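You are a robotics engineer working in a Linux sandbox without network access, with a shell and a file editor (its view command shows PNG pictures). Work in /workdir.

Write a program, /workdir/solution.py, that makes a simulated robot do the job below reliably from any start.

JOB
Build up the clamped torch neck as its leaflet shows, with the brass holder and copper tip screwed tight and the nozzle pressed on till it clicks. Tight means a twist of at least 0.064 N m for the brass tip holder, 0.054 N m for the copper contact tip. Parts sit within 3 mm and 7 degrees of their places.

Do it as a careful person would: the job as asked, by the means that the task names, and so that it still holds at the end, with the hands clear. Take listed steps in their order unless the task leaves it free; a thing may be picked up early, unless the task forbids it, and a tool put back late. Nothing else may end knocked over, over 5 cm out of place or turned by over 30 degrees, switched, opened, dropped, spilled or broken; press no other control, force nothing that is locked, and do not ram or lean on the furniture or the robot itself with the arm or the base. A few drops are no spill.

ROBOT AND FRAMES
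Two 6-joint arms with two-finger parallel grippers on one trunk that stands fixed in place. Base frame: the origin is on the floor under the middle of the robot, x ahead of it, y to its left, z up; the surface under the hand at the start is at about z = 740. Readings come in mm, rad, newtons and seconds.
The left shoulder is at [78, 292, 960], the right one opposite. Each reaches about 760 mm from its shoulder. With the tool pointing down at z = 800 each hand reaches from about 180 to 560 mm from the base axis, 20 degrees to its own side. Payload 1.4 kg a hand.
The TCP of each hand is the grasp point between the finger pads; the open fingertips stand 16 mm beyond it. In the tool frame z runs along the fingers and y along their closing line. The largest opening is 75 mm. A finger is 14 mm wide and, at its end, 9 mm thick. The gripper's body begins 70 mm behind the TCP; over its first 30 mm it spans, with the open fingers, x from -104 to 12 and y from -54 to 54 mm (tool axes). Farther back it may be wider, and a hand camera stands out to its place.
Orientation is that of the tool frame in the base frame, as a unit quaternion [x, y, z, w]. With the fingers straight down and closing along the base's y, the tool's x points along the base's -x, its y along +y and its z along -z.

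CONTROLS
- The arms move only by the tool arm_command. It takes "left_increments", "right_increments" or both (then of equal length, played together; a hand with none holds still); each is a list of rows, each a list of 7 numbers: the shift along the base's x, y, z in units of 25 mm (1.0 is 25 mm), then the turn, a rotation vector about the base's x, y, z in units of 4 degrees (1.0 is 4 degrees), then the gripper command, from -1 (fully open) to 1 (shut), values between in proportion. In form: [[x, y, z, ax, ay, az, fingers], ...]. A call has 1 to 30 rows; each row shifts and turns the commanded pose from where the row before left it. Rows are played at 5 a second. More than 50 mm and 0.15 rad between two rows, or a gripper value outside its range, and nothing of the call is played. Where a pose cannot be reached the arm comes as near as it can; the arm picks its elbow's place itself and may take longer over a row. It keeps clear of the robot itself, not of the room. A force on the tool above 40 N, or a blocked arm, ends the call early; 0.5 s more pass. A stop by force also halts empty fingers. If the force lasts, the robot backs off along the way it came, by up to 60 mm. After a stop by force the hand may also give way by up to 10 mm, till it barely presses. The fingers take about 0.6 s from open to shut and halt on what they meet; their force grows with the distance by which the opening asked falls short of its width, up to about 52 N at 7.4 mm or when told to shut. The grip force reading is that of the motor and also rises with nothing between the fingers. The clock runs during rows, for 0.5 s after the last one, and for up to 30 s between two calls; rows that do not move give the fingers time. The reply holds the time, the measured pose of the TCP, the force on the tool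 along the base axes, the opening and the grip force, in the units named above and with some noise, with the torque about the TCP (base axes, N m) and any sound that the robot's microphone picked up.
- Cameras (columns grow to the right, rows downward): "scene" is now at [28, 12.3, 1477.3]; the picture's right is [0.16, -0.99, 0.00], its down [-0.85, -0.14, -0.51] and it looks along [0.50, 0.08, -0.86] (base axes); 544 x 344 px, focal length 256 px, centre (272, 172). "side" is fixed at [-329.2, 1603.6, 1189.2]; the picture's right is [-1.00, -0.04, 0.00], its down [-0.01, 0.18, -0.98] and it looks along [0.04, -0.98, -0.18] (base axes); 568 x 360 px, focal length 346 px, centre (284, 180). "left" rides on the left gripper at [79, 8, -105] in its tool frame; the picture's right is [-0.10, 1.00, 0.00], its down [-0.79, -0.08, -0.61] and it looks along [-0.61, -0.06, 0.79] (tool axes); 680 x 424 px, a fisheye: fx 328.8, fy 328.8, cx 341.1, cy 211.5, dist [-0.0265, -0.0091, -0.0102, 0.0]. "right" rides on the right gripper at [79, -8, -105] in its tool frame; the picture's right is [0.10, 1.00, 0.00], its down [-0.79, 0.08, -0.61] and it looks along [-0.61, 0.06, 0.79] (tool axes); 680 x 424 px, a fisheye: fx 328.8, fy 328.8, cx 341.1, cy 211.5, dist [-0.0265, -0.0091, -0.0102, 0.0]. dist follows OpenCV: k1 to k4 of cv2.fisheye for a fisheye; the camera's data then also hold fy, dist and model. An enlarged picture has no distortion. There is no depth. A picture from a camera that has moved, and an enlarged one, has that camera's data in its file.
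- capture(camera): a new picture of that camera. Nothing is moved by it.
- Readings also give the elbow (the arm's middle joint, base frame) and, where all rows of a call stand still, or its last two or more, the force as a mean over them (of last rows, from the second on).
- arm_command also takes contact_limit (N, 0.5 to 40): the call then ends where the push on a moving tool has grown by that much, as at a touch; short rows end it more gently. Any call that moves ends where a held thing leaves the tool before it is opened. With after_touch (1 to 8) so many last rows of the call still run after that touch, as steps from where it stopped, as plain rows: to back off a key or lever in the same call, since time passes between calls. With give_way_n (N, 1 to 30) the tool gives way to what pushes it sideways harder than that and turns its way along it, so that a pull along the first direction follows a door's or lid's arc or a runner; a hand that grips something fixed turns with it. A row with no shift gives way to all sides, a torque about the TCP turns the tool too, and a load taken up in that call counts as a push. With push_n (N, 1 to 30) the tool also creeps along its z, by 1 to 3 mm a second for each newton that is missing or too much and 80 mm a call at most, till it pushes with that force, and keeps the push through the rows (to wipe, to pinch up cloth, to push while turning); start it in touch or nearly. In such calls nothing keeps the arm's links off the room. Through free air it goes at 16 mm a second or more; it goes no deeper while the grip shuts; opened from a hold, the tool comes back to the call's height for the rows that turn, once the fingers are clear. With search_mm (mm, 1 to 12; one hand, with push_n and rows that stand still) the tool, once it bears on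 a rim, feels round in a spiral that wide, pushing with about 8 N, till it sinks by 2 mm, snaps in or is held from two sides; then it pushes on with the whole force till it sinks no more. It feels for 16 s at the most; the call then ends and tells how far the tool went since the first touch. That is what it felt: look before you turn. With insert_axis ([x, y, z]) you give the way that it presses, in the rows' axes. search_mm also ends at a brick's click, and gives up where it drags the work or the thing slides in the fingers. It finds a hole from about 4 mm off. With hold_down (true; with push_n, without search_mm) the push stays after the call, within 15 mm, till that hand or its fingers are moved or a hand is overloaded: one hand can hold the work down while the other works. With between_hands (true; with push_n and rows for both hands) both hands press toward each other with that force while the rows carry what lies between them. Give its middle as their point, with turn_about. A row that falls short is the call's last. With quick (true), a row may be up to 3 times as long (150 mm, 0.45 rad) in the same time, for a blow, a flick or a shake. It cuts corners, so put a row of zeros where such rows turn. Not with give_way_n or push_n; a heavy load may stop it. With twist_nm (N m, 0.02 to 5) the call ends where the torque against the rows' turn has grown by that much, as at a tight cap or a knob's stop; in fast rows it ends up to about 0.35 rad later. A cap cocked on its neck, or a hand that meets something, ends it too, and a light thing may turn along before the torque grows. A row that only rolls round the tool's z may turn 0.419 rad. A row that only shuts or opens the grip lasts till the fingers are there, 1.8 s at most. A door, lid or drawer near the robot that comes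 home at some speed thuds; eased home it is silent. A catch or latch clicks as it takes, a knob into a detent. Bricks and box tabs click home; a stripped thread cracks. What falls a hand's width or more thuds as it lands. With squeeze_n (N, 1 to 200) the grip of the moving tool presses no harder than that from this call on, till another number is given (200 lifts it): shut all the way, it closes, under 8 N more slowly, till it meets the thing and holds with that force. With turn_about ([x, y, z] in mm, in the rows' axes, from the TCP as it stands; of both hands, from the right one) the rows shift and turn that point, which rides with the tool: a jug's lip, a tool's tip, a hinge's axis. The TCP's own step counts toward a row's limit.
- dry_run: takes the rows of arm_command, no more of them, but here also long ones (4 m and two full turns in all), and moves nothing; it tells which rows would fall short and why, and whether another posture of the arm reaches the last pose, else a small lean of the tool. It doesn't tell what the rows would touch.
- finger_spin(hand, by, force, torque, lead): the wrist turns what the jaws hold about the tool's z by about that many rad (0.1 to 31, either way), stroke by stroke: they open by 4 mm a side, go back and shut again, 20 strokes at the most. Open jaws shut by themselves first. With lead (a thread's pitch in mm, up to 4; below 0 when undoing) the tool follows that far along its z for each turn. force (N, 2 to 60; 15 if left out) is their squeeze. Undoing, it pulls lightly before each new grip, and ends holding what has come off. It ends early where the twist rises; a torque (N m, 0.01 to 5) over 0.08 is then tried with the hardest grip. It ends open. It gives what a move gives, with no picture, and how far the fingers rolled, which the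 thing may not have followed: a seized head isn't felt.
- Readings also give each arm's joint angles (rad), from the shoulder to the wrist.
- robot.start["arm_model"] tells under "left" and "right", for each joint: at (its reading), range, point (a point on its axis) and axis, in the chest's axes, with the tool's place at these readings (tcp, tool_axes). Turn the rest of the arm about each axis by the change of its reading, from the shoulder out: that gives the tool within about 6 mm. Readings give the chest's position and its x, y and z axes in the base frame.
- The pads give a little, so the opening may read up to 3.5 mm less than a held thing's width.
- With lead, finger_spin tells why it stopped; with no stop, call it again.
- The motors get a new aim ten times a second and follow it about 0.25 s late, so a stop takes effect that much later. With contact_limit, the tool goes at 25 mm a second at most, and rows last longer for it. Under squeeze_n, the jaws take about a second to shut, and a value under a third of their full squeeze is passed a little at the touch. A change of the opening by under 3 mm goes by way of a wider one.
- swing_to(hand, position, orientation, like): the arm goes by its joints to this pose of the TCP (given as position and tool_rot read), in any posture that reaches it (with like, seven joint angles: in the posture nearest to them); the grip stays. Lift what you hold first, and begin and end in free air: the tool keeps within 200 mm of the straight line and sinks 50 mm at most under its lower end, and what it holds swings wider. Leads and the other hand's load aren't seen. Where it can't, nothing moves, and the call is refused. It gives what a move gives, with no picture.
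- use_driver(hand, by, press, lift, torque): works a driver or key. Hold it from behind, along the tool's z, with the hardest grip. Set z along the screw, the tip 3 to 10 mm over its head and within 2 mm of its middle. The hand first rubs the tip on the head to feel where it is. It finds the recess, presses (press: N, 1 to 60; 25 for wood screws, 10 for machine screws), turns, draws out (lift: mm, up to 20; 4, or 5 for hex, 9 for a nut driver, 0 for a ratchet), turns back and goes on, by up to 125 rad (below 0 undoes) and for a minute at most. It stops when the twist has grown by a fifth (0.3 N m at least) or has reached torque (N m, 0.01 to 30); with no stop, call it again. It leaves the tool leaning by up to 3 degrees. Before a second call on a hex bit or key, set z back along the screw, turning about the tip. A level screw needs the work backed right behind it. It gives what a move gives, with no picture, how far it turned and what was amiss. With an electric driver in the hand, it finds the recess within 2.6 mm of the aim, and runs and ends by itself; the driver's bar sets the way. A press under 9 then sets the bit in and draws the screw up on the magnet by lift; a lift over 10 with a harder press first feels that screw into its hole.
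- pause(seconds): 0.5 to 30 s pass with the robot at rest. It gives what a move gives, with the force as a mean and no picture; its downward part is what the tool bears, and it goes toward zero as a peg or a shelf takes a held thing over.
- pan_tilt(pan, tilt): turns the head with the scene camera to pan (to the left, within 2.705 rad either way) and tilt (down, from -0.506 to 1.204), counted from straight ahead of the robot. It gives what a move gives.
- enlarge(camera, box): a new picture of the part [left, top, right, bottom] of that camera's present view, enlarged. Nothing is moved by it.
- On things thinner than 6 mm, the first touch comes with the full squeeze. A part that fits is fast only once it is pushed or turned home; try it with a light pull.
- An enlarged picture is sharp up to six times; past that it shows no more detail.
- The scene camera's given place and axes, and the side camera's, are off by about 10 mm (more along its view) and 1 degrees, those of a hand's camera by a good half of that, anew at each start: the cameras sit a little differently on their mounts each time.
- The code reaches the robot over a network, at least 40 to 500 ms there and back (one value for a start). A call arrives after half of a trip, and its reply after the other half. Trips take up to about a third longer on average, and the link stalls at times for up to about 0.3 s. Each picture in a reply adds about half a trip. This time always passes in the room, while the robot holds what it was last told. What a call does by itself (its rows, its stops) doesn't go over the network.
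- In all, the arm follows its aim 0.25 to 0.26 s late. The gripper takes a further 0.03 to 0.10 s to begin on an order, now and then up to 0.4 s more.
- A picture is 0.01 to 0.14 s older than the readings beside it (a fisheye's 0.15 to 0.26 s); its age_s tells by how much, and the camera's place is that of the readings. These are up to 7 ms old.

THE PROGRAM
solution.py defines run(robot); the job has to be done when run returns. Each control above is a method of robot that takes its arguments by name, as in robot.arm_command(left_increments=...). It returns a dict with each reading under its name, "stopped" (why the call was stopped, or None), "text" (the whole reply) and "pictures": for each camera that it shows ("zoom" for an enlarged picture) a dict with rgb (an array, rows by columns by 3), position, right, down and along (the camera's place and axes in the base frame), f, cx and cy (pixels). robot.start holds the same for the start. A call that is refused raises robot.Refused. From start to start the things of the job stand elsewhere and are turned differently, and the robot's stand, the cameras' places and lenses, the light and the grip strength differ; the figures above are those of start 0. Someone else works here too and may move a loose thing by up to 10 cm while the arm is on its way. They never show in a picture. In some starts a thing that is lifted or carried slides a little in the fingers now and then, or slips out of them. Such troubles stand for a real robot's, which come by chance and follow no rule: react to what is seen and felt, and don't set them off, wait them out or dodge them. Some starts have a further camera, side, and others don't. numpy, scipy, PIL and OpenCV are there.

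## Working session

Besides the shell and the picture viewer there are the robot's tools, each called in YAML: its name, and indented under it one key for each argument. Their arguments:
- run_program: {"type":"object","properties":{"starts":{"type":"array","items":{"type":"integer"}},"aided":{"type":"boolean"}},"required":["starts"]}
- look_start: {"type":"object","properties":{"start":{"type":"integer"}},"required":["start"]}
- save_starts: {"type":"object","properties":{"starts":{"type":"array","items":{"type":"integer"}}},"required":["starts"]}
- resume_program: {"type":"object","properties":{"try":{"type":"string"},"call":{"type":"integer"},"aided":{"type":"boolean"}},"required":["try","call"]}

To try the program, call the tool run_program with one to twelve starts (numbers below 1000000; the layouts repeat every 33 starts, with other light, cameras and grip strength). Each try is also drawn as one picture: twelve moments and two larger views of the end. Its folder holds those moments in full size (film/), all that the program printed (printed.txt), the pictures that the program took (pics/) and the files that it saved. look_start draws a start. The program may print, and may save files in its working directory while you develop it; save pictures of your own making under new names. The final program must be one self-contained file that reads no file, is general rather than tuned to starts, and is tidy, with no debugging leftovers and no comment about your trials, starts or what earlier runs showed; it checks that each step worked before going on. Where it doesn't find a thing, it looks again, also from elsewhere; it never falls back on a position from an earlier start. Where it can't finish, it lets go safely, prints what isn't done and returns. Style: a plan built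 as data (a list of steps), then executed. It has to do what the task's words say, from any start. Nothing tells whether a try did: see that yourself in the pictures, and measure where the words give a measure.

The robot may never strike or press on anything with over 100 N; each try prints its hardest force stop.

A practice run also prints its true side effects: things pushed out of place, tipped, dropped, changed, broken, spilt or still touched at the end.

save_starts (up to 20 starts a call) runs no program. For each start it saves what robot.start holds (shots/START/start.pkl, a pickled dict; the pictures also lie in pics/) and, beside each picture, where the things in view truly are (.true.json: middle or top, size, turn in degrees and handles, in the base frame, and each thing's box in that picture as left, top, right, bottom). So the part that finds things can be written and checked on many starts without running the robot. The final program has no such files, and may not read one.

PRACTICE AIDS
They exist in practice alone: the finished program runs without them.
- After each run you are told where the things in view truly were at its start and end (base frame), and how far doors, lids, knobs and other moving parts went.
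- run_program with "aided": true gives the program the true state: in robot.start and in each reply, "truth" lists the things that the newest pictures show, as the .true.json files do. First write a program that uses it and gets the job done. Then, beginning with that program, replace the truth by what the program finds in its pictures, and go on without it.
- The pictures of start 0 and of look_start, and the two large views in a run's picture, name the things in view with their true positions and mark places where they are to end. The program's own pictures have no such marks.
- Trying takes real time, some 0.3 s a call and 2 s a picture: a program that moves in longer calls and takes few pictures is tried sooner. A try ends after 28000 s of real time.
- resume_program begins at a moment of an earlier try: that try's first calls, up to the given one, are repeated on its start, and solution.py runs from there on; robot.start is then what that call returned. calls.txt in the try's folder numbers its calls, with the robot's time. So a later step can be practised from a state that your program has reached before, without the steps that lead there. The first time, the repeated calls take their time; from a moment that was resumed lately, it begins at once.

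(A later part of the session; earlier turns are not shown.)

```bash
cd /workdir && ls -la . src && wc -l src/*
```

```text
.:
total 428
drwxr-xr-x 10 agent agent   4096 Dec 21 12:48 .
drwxr-xr-x 22 root  root    4096 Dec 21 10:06 ..
drwxr-xr-x  2 agent agent   4096 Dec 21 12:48 __pycache__
-rw-r--r--  1 agent agent  26561 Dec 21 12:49 benches.pkl
-rw-r--r--  1 agent agent    924 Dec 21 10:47 cal.py
-rw-r--r--  1 agent agent   3620 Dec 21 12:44 dbg.py
-rw-r--r--  1 agent agent   2572 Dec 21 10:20 dev.py
-rw-r--r--  1 agent agent   5527 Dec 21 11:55 exp.py
-rw-r--r--  1 agent agent   8834 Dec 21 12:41 heads.pkl
-rw-r--r--  1 agent agent   1650 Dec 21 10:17 kin.py
-rwxr-xr-x  1 agent agent     38 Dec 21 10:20 last.sh
-rw-r--r--  1 agent agent  55753 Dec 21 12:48 lib.py
-rwxr-xr-x  1 agent agent    201 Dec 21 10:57 mk.sh
-rw-r--r--  1 agent agent    729 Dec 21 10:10 mont.py
-rw-r--r--  1 agent agent 114539 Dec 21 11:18 neckfits.pkl
drwxr-xr-x  3 agent agent   4096 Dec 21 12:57 old
drwxr-xr-x  2 agent agent   4096 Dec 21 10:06 pics
-rw-r--r--  1 agent agent  73742 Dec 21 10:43 poses.pkl
drwxr-xr-x 56 agent agent   4096 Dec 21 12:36 runs
-rw-r--r--  1 agent agent   1350 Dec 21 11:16 shapefit.py
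drwxr-xr-x 22 agent agent   4096 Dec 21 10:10 shots
-rw-r--r--  1 agent agent   1125 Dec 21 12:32 solution.py
drwxr-xr-x  2 agent agent   4096 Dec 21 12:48 src
drwxr-xr-x  3 agent agent   4096 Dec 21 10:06 start0
-rw-r--r--  1 agent agent    701 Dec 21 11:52 t1.py
-rw-r--r--  1 agent agent    895 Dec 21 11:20 t2.py
-rw-r--r--  1 agent agent    858 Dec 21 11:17 t3.py
-rw-r--r--  1 agent agent   1327 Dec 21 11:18 t4.py
-rw-r--r--  1 agent agent    524 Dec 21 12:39 t5.py
-rw-r--r--  1 agent agent    621 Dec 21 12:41 t6.py
-rw-r--r--  1 agent agent   1380 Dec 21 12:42 t7.py
-rw-r--r--  1 agent agent    982 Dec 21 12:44 t8.py
-rw-r--r--  1 agent agent    891 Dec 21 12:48 t9.py
drwxr-xr-x  2 agent agent   4096 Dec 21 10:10 v
-rwxr-xr-x  1 agent agent    270 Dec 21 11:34 v.sh
-rw-r--r--  1 agent agent   9145 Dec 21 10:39 vis.py

src:
total 88
drwxr-xr-x  2 agent agent  4096 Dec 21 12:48 .
drwxr-xr-x 10 agent agent  4096 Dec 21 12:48 ..
-rw-r--r--  1 agent agent  2210 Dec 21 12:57 a_geometry.py
-rw-r--r--  1 agent agent  9611 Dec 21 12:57 b_shapes.py
-rw-r--r--  1 agent agent  9070 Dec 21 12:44 c_vision.py
-rw-r--r--  1 agent agent  4128 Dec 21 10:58 d_kinematics.py
-rw-r--r--  1 agent agent  7693 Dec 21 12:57 e_bench.py
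-rw-r--r--  1 agent agent 12154 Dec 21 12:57 f_arm.py
-rw-r--r--  1 agent agent  4875 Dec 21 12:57 g_calibrate.py
-rw-r--r--  1 agent agent  6519 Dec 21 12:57 h_survey.py
-rw-r--r--  1 agent agent  4247 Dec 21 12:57 i_finder.py
   86 src/a_geometry.py
  187 src/b_shapes.py
  148 src/c_vision.py
   82 src/d_kinematics.py
  166 src/e_bench.py
  244 src/f_arm.py
   96 src/g_calibrate.py
  115 src/h_survey.py
   73 src/i_finder.py
 1197 total
```

```bash
cd /workdir && cat src/a_*.py src/b_*.py
```

```text
from dataclasses import dataclass
from itertools import product

import cv2
import numpy as np

UP = np.array([0.0, 0.0, 1.0])
DEG = np.pi / 180


# ---------------------------------------------------------------- geometry (mm, rad; poses are 4 x 4)

def unit(v):
    v = np.asarray(v, float)
    return v / np.linalg.norm(v, axis=-1, keepdims=True)


def rotation(vector):
    return cv2.Rodrigues(np.asarray(vector, float))[0]


def rotvec(R):
    half = np.array([R[2, 1] - R[1, 2], R[0, 2] - R[2, 0], R[1, 0] - R[0, 1]]) / 2
    if np.trace(R) > 2.99:
        return half * (1 + half @ half / 6)
    return cv2.Rodrigues(np.ascontiguousarray(R))[0].ravel()


def swing(a, b):
    """The shortest rotation that takes direction a to direction b."""
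    axis = np.cross(a, b)
    if np.linalg.norm(axis) < 1e-9:
        return np.eye(3) if np.dot(a, b) > 0 else rotation(np.pi * unit(np.cross(a, [1, 2, 3])))
    return rotation(unit(axis) * np.arctan2(np.linalg.norm(axis), np.dot(a, b)))


def frame(p=(0, 0, 0), R=None):
    T = np.eye(4)
    T[:3, 3] = p
    if R is not None:
        T[:3, :3] = R
    return T


def inverse(T):
    return frame(-T[:3, 3] @ T[:3, :3], T[:3, :3].T)


def carry(T, points):
    return np.asarray(points, float) @ T[:3, :3].T + T[:3, 3]


def nudged(T, step):
    """T shifted by step[:3] and turned about its own origin by the rotation vector step[3:]."""
    return frame(T[:3, 3] + step[:3], rotation(step[3:]) @ T[:3, :3])


def difference(T, start):
    """The step that nudges start into T."""
    return np.r_[T[:3, 3] - start[:3, 3], rotvec(T[:3, :3] @ start[:3, :3].T)]


def turned(T, angle, centre, axis=UP):
    R = rotation(np.asarray(axis) * angle)
    return frame(centre - R @ centre, R) @ T


def raised(T, height):
    return frame(height * UP) @ T


def spread(shift, turn):
    """The covariance of a pose from standard deviations in mm and degrees."""
    return np.diag(np.r_[np.broadcast_to(shift, 3), np.broadcast_to(turn, 3) * DEG] ** 2)


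def tilt_of(T):
    return np.arccos(np.clip(T[2, 2], -1, 1))


def heading(v):
    return np.arctan2(v[1], v[0])


def wrapped(angle, period=2 * np.pi):
    return (angle + period / 2) % period - period / 2


# ---------------------------------------------------------------- shapes, with the edges a camera sees of them

def segments(pairs, step, trim=0.7):
    """Points along straight edges, and the edges' directions."""
    points, directions = [np.zeros((0, 3))], [np.zeros((0, 3))]
    for a, b in pairs:
        a, b = np.asarray(a, float), np.asarray(b, float)
        length = np.linalg.norm(b - a)
        count = max(2, int(length / step))
        points.append(a + np.linspace(trim, length - trim, count)[:, None] * (b - a) / length)
        directions.append(np.tile((b - a) / length, (count, 1)))
    return np.vstack(points), np.vstack(directions)


def circle(r, z, step):
    count = max(16, int(2 * np.pi * r / step))
    angle = np.arange(count) * 2 * np.pi / count
    out = np.c_[np.cos(angle), np.sin(angle), np.zeros(count)]
    return out * r + z * UP, np.cross(UP, out), out


def joined(edge_sets):
    return tuple(np.vstack(column) for column in zip(*edge_sets))


def behind_convex(points, eye, normals, limits):
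    """Which points are hidden by the convex solid normals . x <= limits."""
    room, rate = limits - points @ normals.T, (eye - points) @ normals.T
    at = room / np.where(abs(rate) < 1e-9, 1e-9, rate)
    enter = np.where(rate < 0, at, 0).max(1)
    return np.maximum(enter, 0) < np.where(rate >= 0, at, 1).min(1)


class Lathe:
    """A turned solid: the (r, z) corners of its section, anticlockwise, and the rims that show as lines."""
    GRID = 0.05

    def __init__(self, section, rims=(), bevels=()):
        self.section, self.rims, self.bevels = np.array(section, float), rims, bevels
        self.low = self.section[:, 1].min() - 1
        cells = np.round((self.section - [0, self.low]) / self.GRID).astype(np.int32)
        solid = cv2.fillPoly(np.zeros(cells.max(0)[::-1] + 20, np.uint8), [cells], 1)
        self.solid = cv2.erode(solid, np.ones((5, 5), np.uint8)).astype(bool)

    def hides(self, points, eye):
        along = points[:, None] + np.geomspace(0.3, 90, 48)[:, None] * unit(eye - points)[:, None]
        row = np.clip((along[..., 2] - self.low) / self.GRID, 0, self.solid.shape[0] - 1).astype(int)
        column = np.minimum(np.hypot(along[..., 0], along[..., 1]) / self.GRID, self.solid.shape[1] - 1)
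        return self.solid[row, column.astype(int)].any(1)

    def edges(self, eye, step):
        sides = np.roll(self.section, -1, 0) - self.section
        found, flanks = [], []
        for k, (r, z) in enumerate(self.section):
            dr, dz = sides[k]
            if r > 0:
                points, directions, out = circle(r, z, step)
                facing = [((out * s[1] - UP * s[0]) * (eye - points)).sum(1) > 0 for s in (sides[k - 1], sides[k])]
                convex = sides[k - 1, 0] * dz > sides[k - 1, 1] * dr
                keep = ((facing[0] != facing[1]) & convex) | ((r, z) in self.rims)
                if (r, z) in self.bevels:
                    keep |= (eye[2] - z) * (z - self.section[:, 1].mean()) > 0
                found.append((points[keep], directions[keep]))
            cosine = (r + (eye[2] - z) * dr / dz) / max(np.hypot(*eye[:2]), 1e-6) if dz > 2 else 1
            if abs(cosine) < 0.98:
                for angle in heading(eye) + np.arccos(cosine) * np.array([-1, 1]):
                    out = np.array([np.cos(angle), np.sin(angle), 0])
                    flanks.append((out * r + UP * z, out * (r + dr) + UP * (z + dz)))
        points, directions = joined(found + [segments(flanks, step, 0.4)])
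        seen = ~self.hides(points, eye)
        return points[seen], directions[seen]


class Prism:
    """A bar along z whose sides stand at even angles, this far from its axis; the first one faces x."""

    def __init__(self, sides, length, bore=None, stride=1):
        self.length, self.bore, self.stride, self.count = length, bore, stride, len(sides)
        angle = np.arange(self.count) * 2 * np.pi / self.count
        self.faces = np.vstack([np.c_[np.cos(angle), np.sin(angle), 0 * angle], UP, -UP])
        self.limits = np.r_[sides, length, 0]
        meeting = [[k, (k + 1) % self.count, -1] for k in range(self.count)]
        self.corners = np.array([np.linalg.solve(self.faces[three], self.limits[three] - 0.07) for three in meeting])

    def hides(self, points, eye):
        return behind_convex(points, eye, self.faces, self.limits - 0.1)

    def edges(self, eye, step):
        *facing, top, bottom = self.faces @ eye > self.limits
        low, high, sides = self.corners, self.corners + (self.length - 0.15) * UP, range(self.count)
        pairs = [(low[k - 1], high[k - 1]) for k in sides if facing[k - 1] or facing[k]]
        pairs += [(high[k - 1], high[k]) for k in sides if facing[k] or top]
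        pairs += [(low[k - 1], low[k]) for k in sides if facing[k] or bottom]
        holes = [circle(self.bore, z, step)[:2] for z, seen in ((self.length, top), (0, bottom)) if seen and self.bore]
        return joined([segments(pairs, step * self.stride)] + holes)


def tube(outer, bore, length, bevel):
    rims = [(r, z) for r in (outer, bore) for z in (bevel, length - bevel)]
    return Lathe([(bore + bevel, 0), (outer - bevel, 0), (outer, bevel), (outer, length - bevel),
                  (outer - bevel, length), (bore + bevel, length), (bore, length - bevel), (bore, bevel)], bevels=rims)


class Fingers:
    """The two fingertips in the tool frame, at a given opening."""
    OUTER = (((7, 2.97, 15), (7, 7.82, -12)), ((7, 8.9, -14), (7, 16.36, -32)), ((6.5, 0.3, 16), (6.5, 2.3, 16)))
    INNER = (((6, 0, 16), (-4, 0, 16)), ((-6, -0.11, 14.5), (-30, 0.94, -9)))
    FACES = np.array([[0, -1, 0], [1, 0, 0], [0, 0, 1], [-0.7, 0, 0.71], [0, 0.96, 0.27], [0, 0, -1]])
    LIMITS = np.array([0.3, 7.8, 16.8, 15.4, 7.8, 70])

    def __init__(self, gap):
        self.half = np.array([0, gap / 2, 0])

    def hides(self, points, eye):
        return np.any([behind_convex(points * side - self.half, eye * side - self.half, self.FACES, self.LIMITS)
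                       for side in ([1, 1, 1], [1, -1, 1])], 0)

    def edges(self, eye, step):
        pairs = []
        for side in (1, -1):
            lines = self.OUTER + (self.INNER if side * eye[1] < self.half[1] - 3 else ())
            pairs += [(np.array(line) + self.half) * [1, side, 1] for line in lines]
        return segments(pairs, step, 0.4)


class Plate:
    """The clamp's black foot with its white label, in the frame of the neck's top face."""
    CENTRE, HALF, THICK = np.array([0, -70, -143.8]), np.array([34.55, 94.6]), 7.4
    LABEL = np.array([[-33, -51], [-20.25, -51], [-20.25, 51], [-33, 51]])
    BODY = (((0, -50, -79), (0, -132, -117), 24), ((0, -50, -79), (0, 0, -52), 12),
            ((0, 0, -52), (0, 0, 0), 15), ((0, -100, -135), (0, -100, -115), 20))

    def hides(self, points, eye):
        hidden = np.zeros(len(points), bool)
        sight = unit(eye - points)[:, None]
        for a, b, radius in self.BODY:
            to_axis = np.linspace(a, b, 14)[None] - points[:, None]
            ahead = np.maximum((to_axis * sight).sum(-1, keepdims=True), 0)
            hidden |= (np.linalg.norm(to_axis - ahead * sight, axis=-1) < radius).any(1)
        return hidden

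    def edges(self, eye, step):
        corners = np.c_[self.HALF * [[-1, -1], [1, -1], [1, 1], [-1, 1]], np.zeros(4)] + self.CENTRE
        label = np.c_[self.LABEL, np.full(4, self.THICK)] + self.CENTRE
        pairs = [(label[k - 1], label[k]) for k in range(4)]
        for k in range(4):
            facing = np.cross(corners[k] - corners[k - 1], UP) @ (eye - corners[k]) > 0
            lift = UP * (0.35 if facing else self.THICK - 0.35)
            pairs.append((corners[k - 1] + lift, corners[k] + lift))
        points, directions = segments(pairs, 3 * step, 1.5)
        seen = ~self.hides(points, eye)
        return points[seen], directions[seen]


class Stack:
    """Shapes fixed to one another, as (shape, pose); only the edges of the first few may count."""

    def __init__(self, members, shown=None):
        self.members, self.shown = [(shape, pose, inverse(pose)) for shape, pose in members], shown

    def hides(self, points, eye, skip=None):
        return np.any([shape.hides(carry(back, points), carry(back, eye)) & (shape is not skip)
                       for shape, _, back in self.members], 0)

    def edges(self, eye, step):
        found = []
        for shape, pose, back in self.members[:self.shown]:
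            points, directions = shape.edges(carry(back, eye), step)
            points, directions = carry(pose, points), directions @ pose[:3, :3].T
            seen = ~self.hides(points, eye, shape) if len(self.members) > 1 else slice(None)
            found.append((points[seen], directions[seen]))
        return joined(found)


PLATE = Plate()
BOARD = Prism([160, 28, 160, 28], 12, stride=4)
NECK = Lathe([(0, -37.4), (12.87, -37.4), (13.45, -36.82), (13.45, -28.68), (12.87, -28.1), (9.8, -28.1), (9.8, -9.93),
              (9.95, -9.92), (9.95, -7.45), (9.8, -7.44), (9.8, -1.22), (8.58, 0), (2.7, 0), (2.7, 6.4), (2.08, 7.85),
              (0, 7.85)], [(9.8, -28.1), (9.95, -9.92), (9.95, -7.45)])
RING = tube(14.6, 10.43, 11.9, 0.56)
HOLDER = Prism([6] * 6, 26, bore=3.38)
DIFFUSER = tube(9.78, 7.45, 24, 0.52)
TIP = Lathe([(0, 0), (2, 0), (2.87, 1.35), (2.87, 8.1), (4.95, 8.1), (4.95, 26), (3.15, 33.3), (2.55, 34), (0, 34)])
NOZZLE = Lathe([(10.6, 0), (12.8, 0), (13.5, 0.7), (13.5, 5.4), (13.6, 5.5), (13.6, 15.5), (13.5, 15.6), (13.5, 54),
                (10.2, 76), (7.9, 76), (10.6, 54)], [(13.6, 5.5), (13.6, 15.5), (10.2, 76), (7.9, 76)])
```

```bash
cd /workdir && cat src/c_*.py src/d_*.py
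```

```text
# ---------------------------------------------------------------- fitting shapes to pictures

def camera_pose(picture):
    u, _, vt = np.linalg.svd(np.array([picture["right"], picture["down"], picture["along"]], float).T)
    return frame(picture["position"], u @ vt)


class View:
    """An undistorted picture, the pose of its camera, and the things in it that may hide others."""

    def __init__(self, picture, pose, blockers=(), shrink=3):
        self.rgb, self.pose, self.blockers, self.shrink = np.asarray(picture["rgb"]), pose, list(blockers), shrink
        self.f, self.centre = picture["f"], np.array([picture["cx"], picture["cy"]]) - 0.5
        smooth = cv2.GaussianBlur(self.rgb.astype(np.float32), (0, 0), 1.0)
        self.level = cv2.GaussianBlur(smooth.mean(-1), (0, 0), 3) + 25
        self.gradient = [cv2.Sobel(smooth, -1, 1 - k, k) / 8 for k in (0, 1)]
        self.small = cv2.resize(self.rgb.astype(np.float32), None, fx=1 / shrink, fy=1 / shrink,
                                interpolation=cv2.INTER_AREA)
        gx, gy = (cv2.Sobel(np.log(self.small + 25), -1, 1 - k, k) / 8 for k in (0, 1))
        xx, yy, xy = (gx * gx).sum(-1), (gy * gy).sum(-1), (gx * gy).sum(-1)
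        self.field = (np.dstack([xx - yy, 2 * xy]) / (xx + yy + 0.02 ** 2)[..., None]).astype(np.float32)

    @property
    def eye(self):
        return self.pose[:3, 3]

    def project(self, points):
        local = (points - self.eye) @ self.pose[:3, :3]
        return self.centre + self.f * local[..., :2] / local[..., 2:]

    def ray(self, pixels):
        flat = (np.asarray(pixels, float) - self.centre) / self.f
        return unit(np.concatenate([flat, np.ones(flat.shape[:-1] + (1,))], -1) @ self.pose[:3, :3].T)

    def shows(self, pixels, border=4):
        return ((pixels > border) & (pixels < np.array(self.rgb.shape[1::-1]) - border)).all(-1)

    def outline(self, shape, pose, step=0.6, whole=False, hidden=False):
        """The visible edge points of a shape: in space, in the picture, and their normals in the picture."""
        points, directions = shape.edges(carry(inverse(pose), self.eye), step)
        points, directions = carry(pose, points), directions @ pose[:3, :3].T
        keep = np.ones(len(points), bool) if whole else self.shows(self.project(points))
        for blocker, place in self.blockers:
            if blocker is not shape and not hidden:
                back = inverse(place)
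                keep &= ~blocker.hides(carry(back, points), carry(back, self.eye))
        points, directions = points[keep], directions[keep]
        pixels = self.project(points)
        along = unit(self.project(points + 0.01 * directions) - pixels)
        return points, pixels, along[:, ::-1] * [-1, 1]

    def edges_near(self, pixels, normals, reach, most=5):
        """The picture's edges along each point's normal: their distances, and how clear they are (0 to 1)."""
        offsets = np.arange(-reach - 0.5, reach + 0.51, 0.5)
        across = 0
        for aside in (-1.5, 0, 1.5):
            at = pixels[:, None] + offsets[:, None] * normals[:, None] + aside * (normals[:, ::-1] * [1, -1])[:, None]
            across = across + sum(cv2.remap(self.gradient[k], at.astype(np.float32), None, cv2.INTER_LINEAR)
                                  * normals[:, k, None, None] for k in (0, 1)) / 3
        strength = np.linalg.norm(across, axis=-1)
        left, middle, right = strength[:, :-2], strength[:, 1:-1], strength[:, 2:]
        level = cv2.remap(self.level, at.astype(np.float32), None, cv2.INTER_LINEAR, borderValue=255)
        peaks = middle * ((middle >= left) & (middle > right)) / level[:, 1:-1]
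        distance = offsets[1:-1] + 0.5 * np.clip(0.5 * (left - right) / np.minimum(left - 2 * middle + right, -1e-9), -1, 1)
        best = np.argsort(-peaks, axis=1)[:, :most]
        return np.take_along_axis(distance, best, 1), np.clip((np.take_along_axis(peaks, best, 1) - 0.006) / 0.02, 0, 1)


class Fit:
    """The pose at which shapes lie best on the edges in some views, given a prior pose and its covariance."""
    PIXEL_ERROR = 2.5
    THOROUGH, QUICK = ((14, 160), (9, 160), (4, 30), (2.5, 1)), ((12, 40), (5, 10))

    def __init__(self, pairs, prior, covariance, start=None, rounds=THOROUGH):
        self.prior, self.stiffness = prior, np.linalg.inv(covariance)
        self.pose, self.score, self.count = prior if start is None else start, 0.0, 0
        self.information, self.random = np.zeros((6, 6)), np.random.default_rng(0)
        for reach, tries in rounds:
            found = [self.measure(view, shape, reach) for view, shape in pairs]
            found = [edges for edges in found if edges is not None]
            if sum(len(edges[0]) for edges in found) < 12:
                self.score = 0.0
                return
            self.improve(*(np.concatenate(column) for column in zip(*found)), reach, tries)

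    def measure(self, view, shape, reach):
        points, pixels, normals = view.outline(shape, self.pose)
        if len(points):
            motions = list(np.eye(3)) + [np.cross(axis, points - self.pose[:3, 3]) for axis in np.eye(3)]
            slopes = [((view.project(points + 1e-4 * m) - pixels) * normals).sum(1) * 1e4 for m in motions]
            return np.array(slopes).T, *view.edges_near(pixels, normals, reach)

    def improve(self, slopes, distance, clarity, reach, tries):
        """Pulls many scattered poses to the edges nearest them, and keeps the one that ends best."""
        self.count, stride = len(slopes), -(-len(slopes) // 160) if tries > 1 else 1
        slopes, distance, clarity = slopes[::stride], distance[::stride], clarity[::stride]
        to_prior, worth = difference(self.prior, self.pose), stride / self.PIXEL_ERROR ** 2
        scatter = np.linalg.inv(slopes.T @ slopes / len(slopes) * (5 / reach) ** 2 + self.stiffness)
        steps = self.random.normal(size=(tries, 6)) @ np.linalg.cholesky(scatter).T * np.linspace(0, 1.3, tries)[:, None]
        products = (slopes[:, :, None] * slopes[:, None]).reshape(-1, 36)
        for width in np.geomspace(0.3 * reach + 0.5, 0.9, 8):
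            miss = (distance.T[:, None] - steps @ slopes.T).astype(np.float32)
            trust = clarity.T[:, None].astype(np.float32) / (1 + (miss / np.float32(width)) ** 2) ** 2
            trust *= trust.max(0) / (trust.sum(0) + 1e-6) * worth
            information = (trust.sum(0) @ products).reshape(-1, 6, 6)
            pull = (trust * miss).sum(0) @ slopes + (to_prior - steps) @ self.stiffness
            steps = steps + np.linalg.solve(information + self.stiffness, pull[..., None])[..., 0]
        miss = distance.T[:, None] - steps @ slopes.T
        agreement = (clarity.T[:, None] * np.exp(-(miss / 1.2) ** 2)).max(0).sum(1)
        best = np.argmax(agreement * worth - 0.5 * (((steps - to_prior) @ self.stiffness) * (steps - to_prior)).sum(1))
        self.pose, self.information = nudged(self.pose, steps[best]), information[best]
        self.score = float((clarity.T * (abs(miss[:, best]) < 1.2)).max(0).mean())


def candidates(view, shape, poses, radius):
    """Slides the outline of each pose over the picture; gives (match, moved pose), the best first."""
    found = []
    for pose in poses:
        distance = np.linalg.norm(pose[:3, 3] - view.eye)
        margin = int(radius * view.f / distance / view.shrink) + 1
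        _, pixels, normals = view.outline(shape, pose, 1.0, whole=True, hidden=radius > 10)
        if len(pixels) < 12:
            continue
        cells = np.round((pixels + 0.5) / view.shrink - 0.5).astype(int)
        low, size = cells.min(0), np.ptp(cells, axis=0) + 1
        if size.max() > 600:
            continue
        template = np.zeros((size[1], size[0], 2), np.float32)
        np.add.at(template, tuple((cells - low).T[::-1]),
                  np.c_[normals[:, 0] ** 2 - normals[:, 1] ** 2, 2 * normals[:, 0] * normals[:, 1]])
        window = cv2.warpAffine(view.field, np.c_[np.eye(2), margin - low], tuple(int(n) for n in size + 2 * margin))
        _, match, _, place = cv2.minMaxLoc(cv2.matchTemplate(window, template, cv2.TM_CCORR) / len(pixels))
        sight = view.ray(view.project(pose[:3, 3]) + (np.array(place) - margin) * view.shrink)
        found.append((match, frame(view.eye + sight * distance, pose[:3, :3])))
    return sorted(found, key=lambda item: -item[0])


def locate(view, shape, prior, covariance, radius, attitudes=(np.eye(3),)):
    """Finds a shape that may be off its prior pose by up to radius, and fits it."""
    sight = prior[:3, 3] - view.eye
    steps = int(radius / (0.025 * np.linalg.norm(sight)) + 0.8)
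    poses = [frame(view.eye + sight * 1.025 ** k, prior[:3, :3] @ R) for k in range(-steps, steps + 1) for R in attitudes]
    starts = [pose for _, pose in candidates(view, shape, poses, radius)[:4]] or [prior]
    fits = [Fit([(view, shape)], frame(prior[:3, 3], pose[:3, :3]), covariance, pose, Fit.QUICK) for pose in starts]
    best = max(fits, key=lambda fit: fit.score)
    return Fit([(view, shape)], best.prior, covariance, best.pose)


# ---------------------------------------------------------------- the arms' kinematics

LIMITS = np.array([[-2.583, 3.019], [-1.535, 2.059], [0.035, 3.054], [-1.535, 1.535], [0.035, 3.106], [-2.059, 2.059]])
LINKS = np.array([[20, 0, 0], [0, 0, 264], [245, 0, 60], [0, 0, -74], [0, 0, 0], [-44, 0, -166.3]])
HOME = np.array([0, 0, 90, 90, 90, 0]) * DEG
STRAIGHT_ELBOW = np.arctan2(60, 245)
FINGERS_DOWN = np.diag([-1.0, 1.0, -1.0])
SHOULDER_PLAY = 0.12 * DEG


def leaning(yaw, lean):
    """Fingers pointing down and, by lean, towards the heading yaw; the closing line is level."""
    return rotation(yaw * UP) @ rotation([0, -lean, 0]) @ FINGERS_DOWN


class Chain:
    """One arm's links, each with a small unknown shift and turn that is learnt from looks at the neck."""

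    def __init__(self, side):
        self.sign = 1 if side == "right" else -1
        self.shoulder = np.array([60, -300.0 * self.sign, 960])
        self.axes = np.array([[0, 0, 1], [0, 1, 0], [0, 1, 0], [0, 1, 0], [-1, 0, 0], [0, 0, -1]], float)
        self.axes[[0, 4, 5]] *= self.sign
        self.errors = np.zeros((7, 6))
        self.doubt = np.tile([5, 5, 5, 0.5 * DEG, 0.5 * DEG, 0.5 * DEG], (7, 1))
        self.doubt[:6, 3:] += 2.5 * DEG * abs(self.axes)
        self.doubt[0, :3], self.doubt[6] = 20, [8, 8, 8, DEG, DEG, DEG]

    def frames(self, q, errors=None):
        """The frame before each joint, and last the tool frame."""
        p, R, frames = self.shoulder, np.eye(3), []
        for k in range(7):
            if errors is not None:
                p, R = p + R @ errors[k, :3], R @ rotation(errors[k, 3:])
            frames.append(frame(p, R if k < 6 else R @ FINGERS_DOWN))
            if k < 6:
                R = R @ rotation(self.axes[k] * (q[k] - HOME[k]))
                p = p + R @ LINKS[k]
        return frames

    def correction(self, q, slack=0.0):
        """What takes a pose as the motors read it to where it truly is."""
        true_q = q - [SHOULDER_PLAY * slack, 0, 0, 0, 0, 0]
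        return self.frames(true_q, self.errors)[6] @ inverse(self.frames(q)[6])

    def slopes(self, q, point):
        """How a pose at point, riding on the tool, moves with each link error."""
        frames, columns = self.frames(q, self.errors), []
        frames[6] = frames[6] @ frame(R=FINGERS_DOWN)
        for T in frames:
            R = T[:3, :3]
            columns.append(np.block([[R, np.cross(R.T, point - T[:3, 3]).T], [np.zeros((3, 3)), R]]))
        return np.hstack(columns)

    def joints(self, T):
        """The joint angles for a pose as the motors read it; beyond reach the elbow's angle falls below straight."""
        wrist = carry(T, [-44, 0, -166.3]) - self.shoulder
        back = rotation(-heading(wrist) * UP)
        hand = back @ T[:3, :3] @ FINGERS_DOWN
        pitch, roll = np.arctan2(hand[0, 2], hand[2, 2]), np.arcsin(np.clip(-hand[1, 2], -1, 1))
        spin = heading((rotation([-roll, 0, 0]) @ rotation([0, -pitch, 0]) @ hand)[:, 0])
        out, up = np.hypot(*wrist[:2]) - 20 + 74 * np.sin(pitch), wrist[2] + 74 * np.cos(pitch)
        span, upper, fore = np.hypot(out, up), LINKS[1, 2], np.linalg.norm(LINKS[2])
        lift = np.arctan2(out, up) - np.arccos(np.clip((span ** 2 + upper ** 2 - fore ** 2) / (2 * span * upper), -1, 1))
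        droop = STRAIGHT_ELBOW - np.arctan2(up - upper * np.cos(lift), out - upper * np.sin(lift))
        elbow = droop - lift + np.pi / 2 - max(0, span - upper - fore) / 100
        return np.array([self.sign * heading(wrist), lift, elbow, pitch - droop + np.pi / 2,
                         np.pi / 2 - self.sign * roll, -self.sign * spin])

    def solve(self, T, slack=0.0, rounds=4):
        """The joint angles and the motors' pose that put the tool truly at T."""
        aim = T
        for _ in range(rounds):
            aim = inverse(self.correction(self.joints(aim), slack)) @ T
        return self.joints(aim), aim


def headroom(q):
    """How far the joints are from their stops, and the elbow from straight, in rad."""
    return min((q - LIMITS[:, 0]).min(), (LIMITS[:, 1] - q).min(), (q[2] - STRAIGHT_ELBOW - 0.2) / 2)
```

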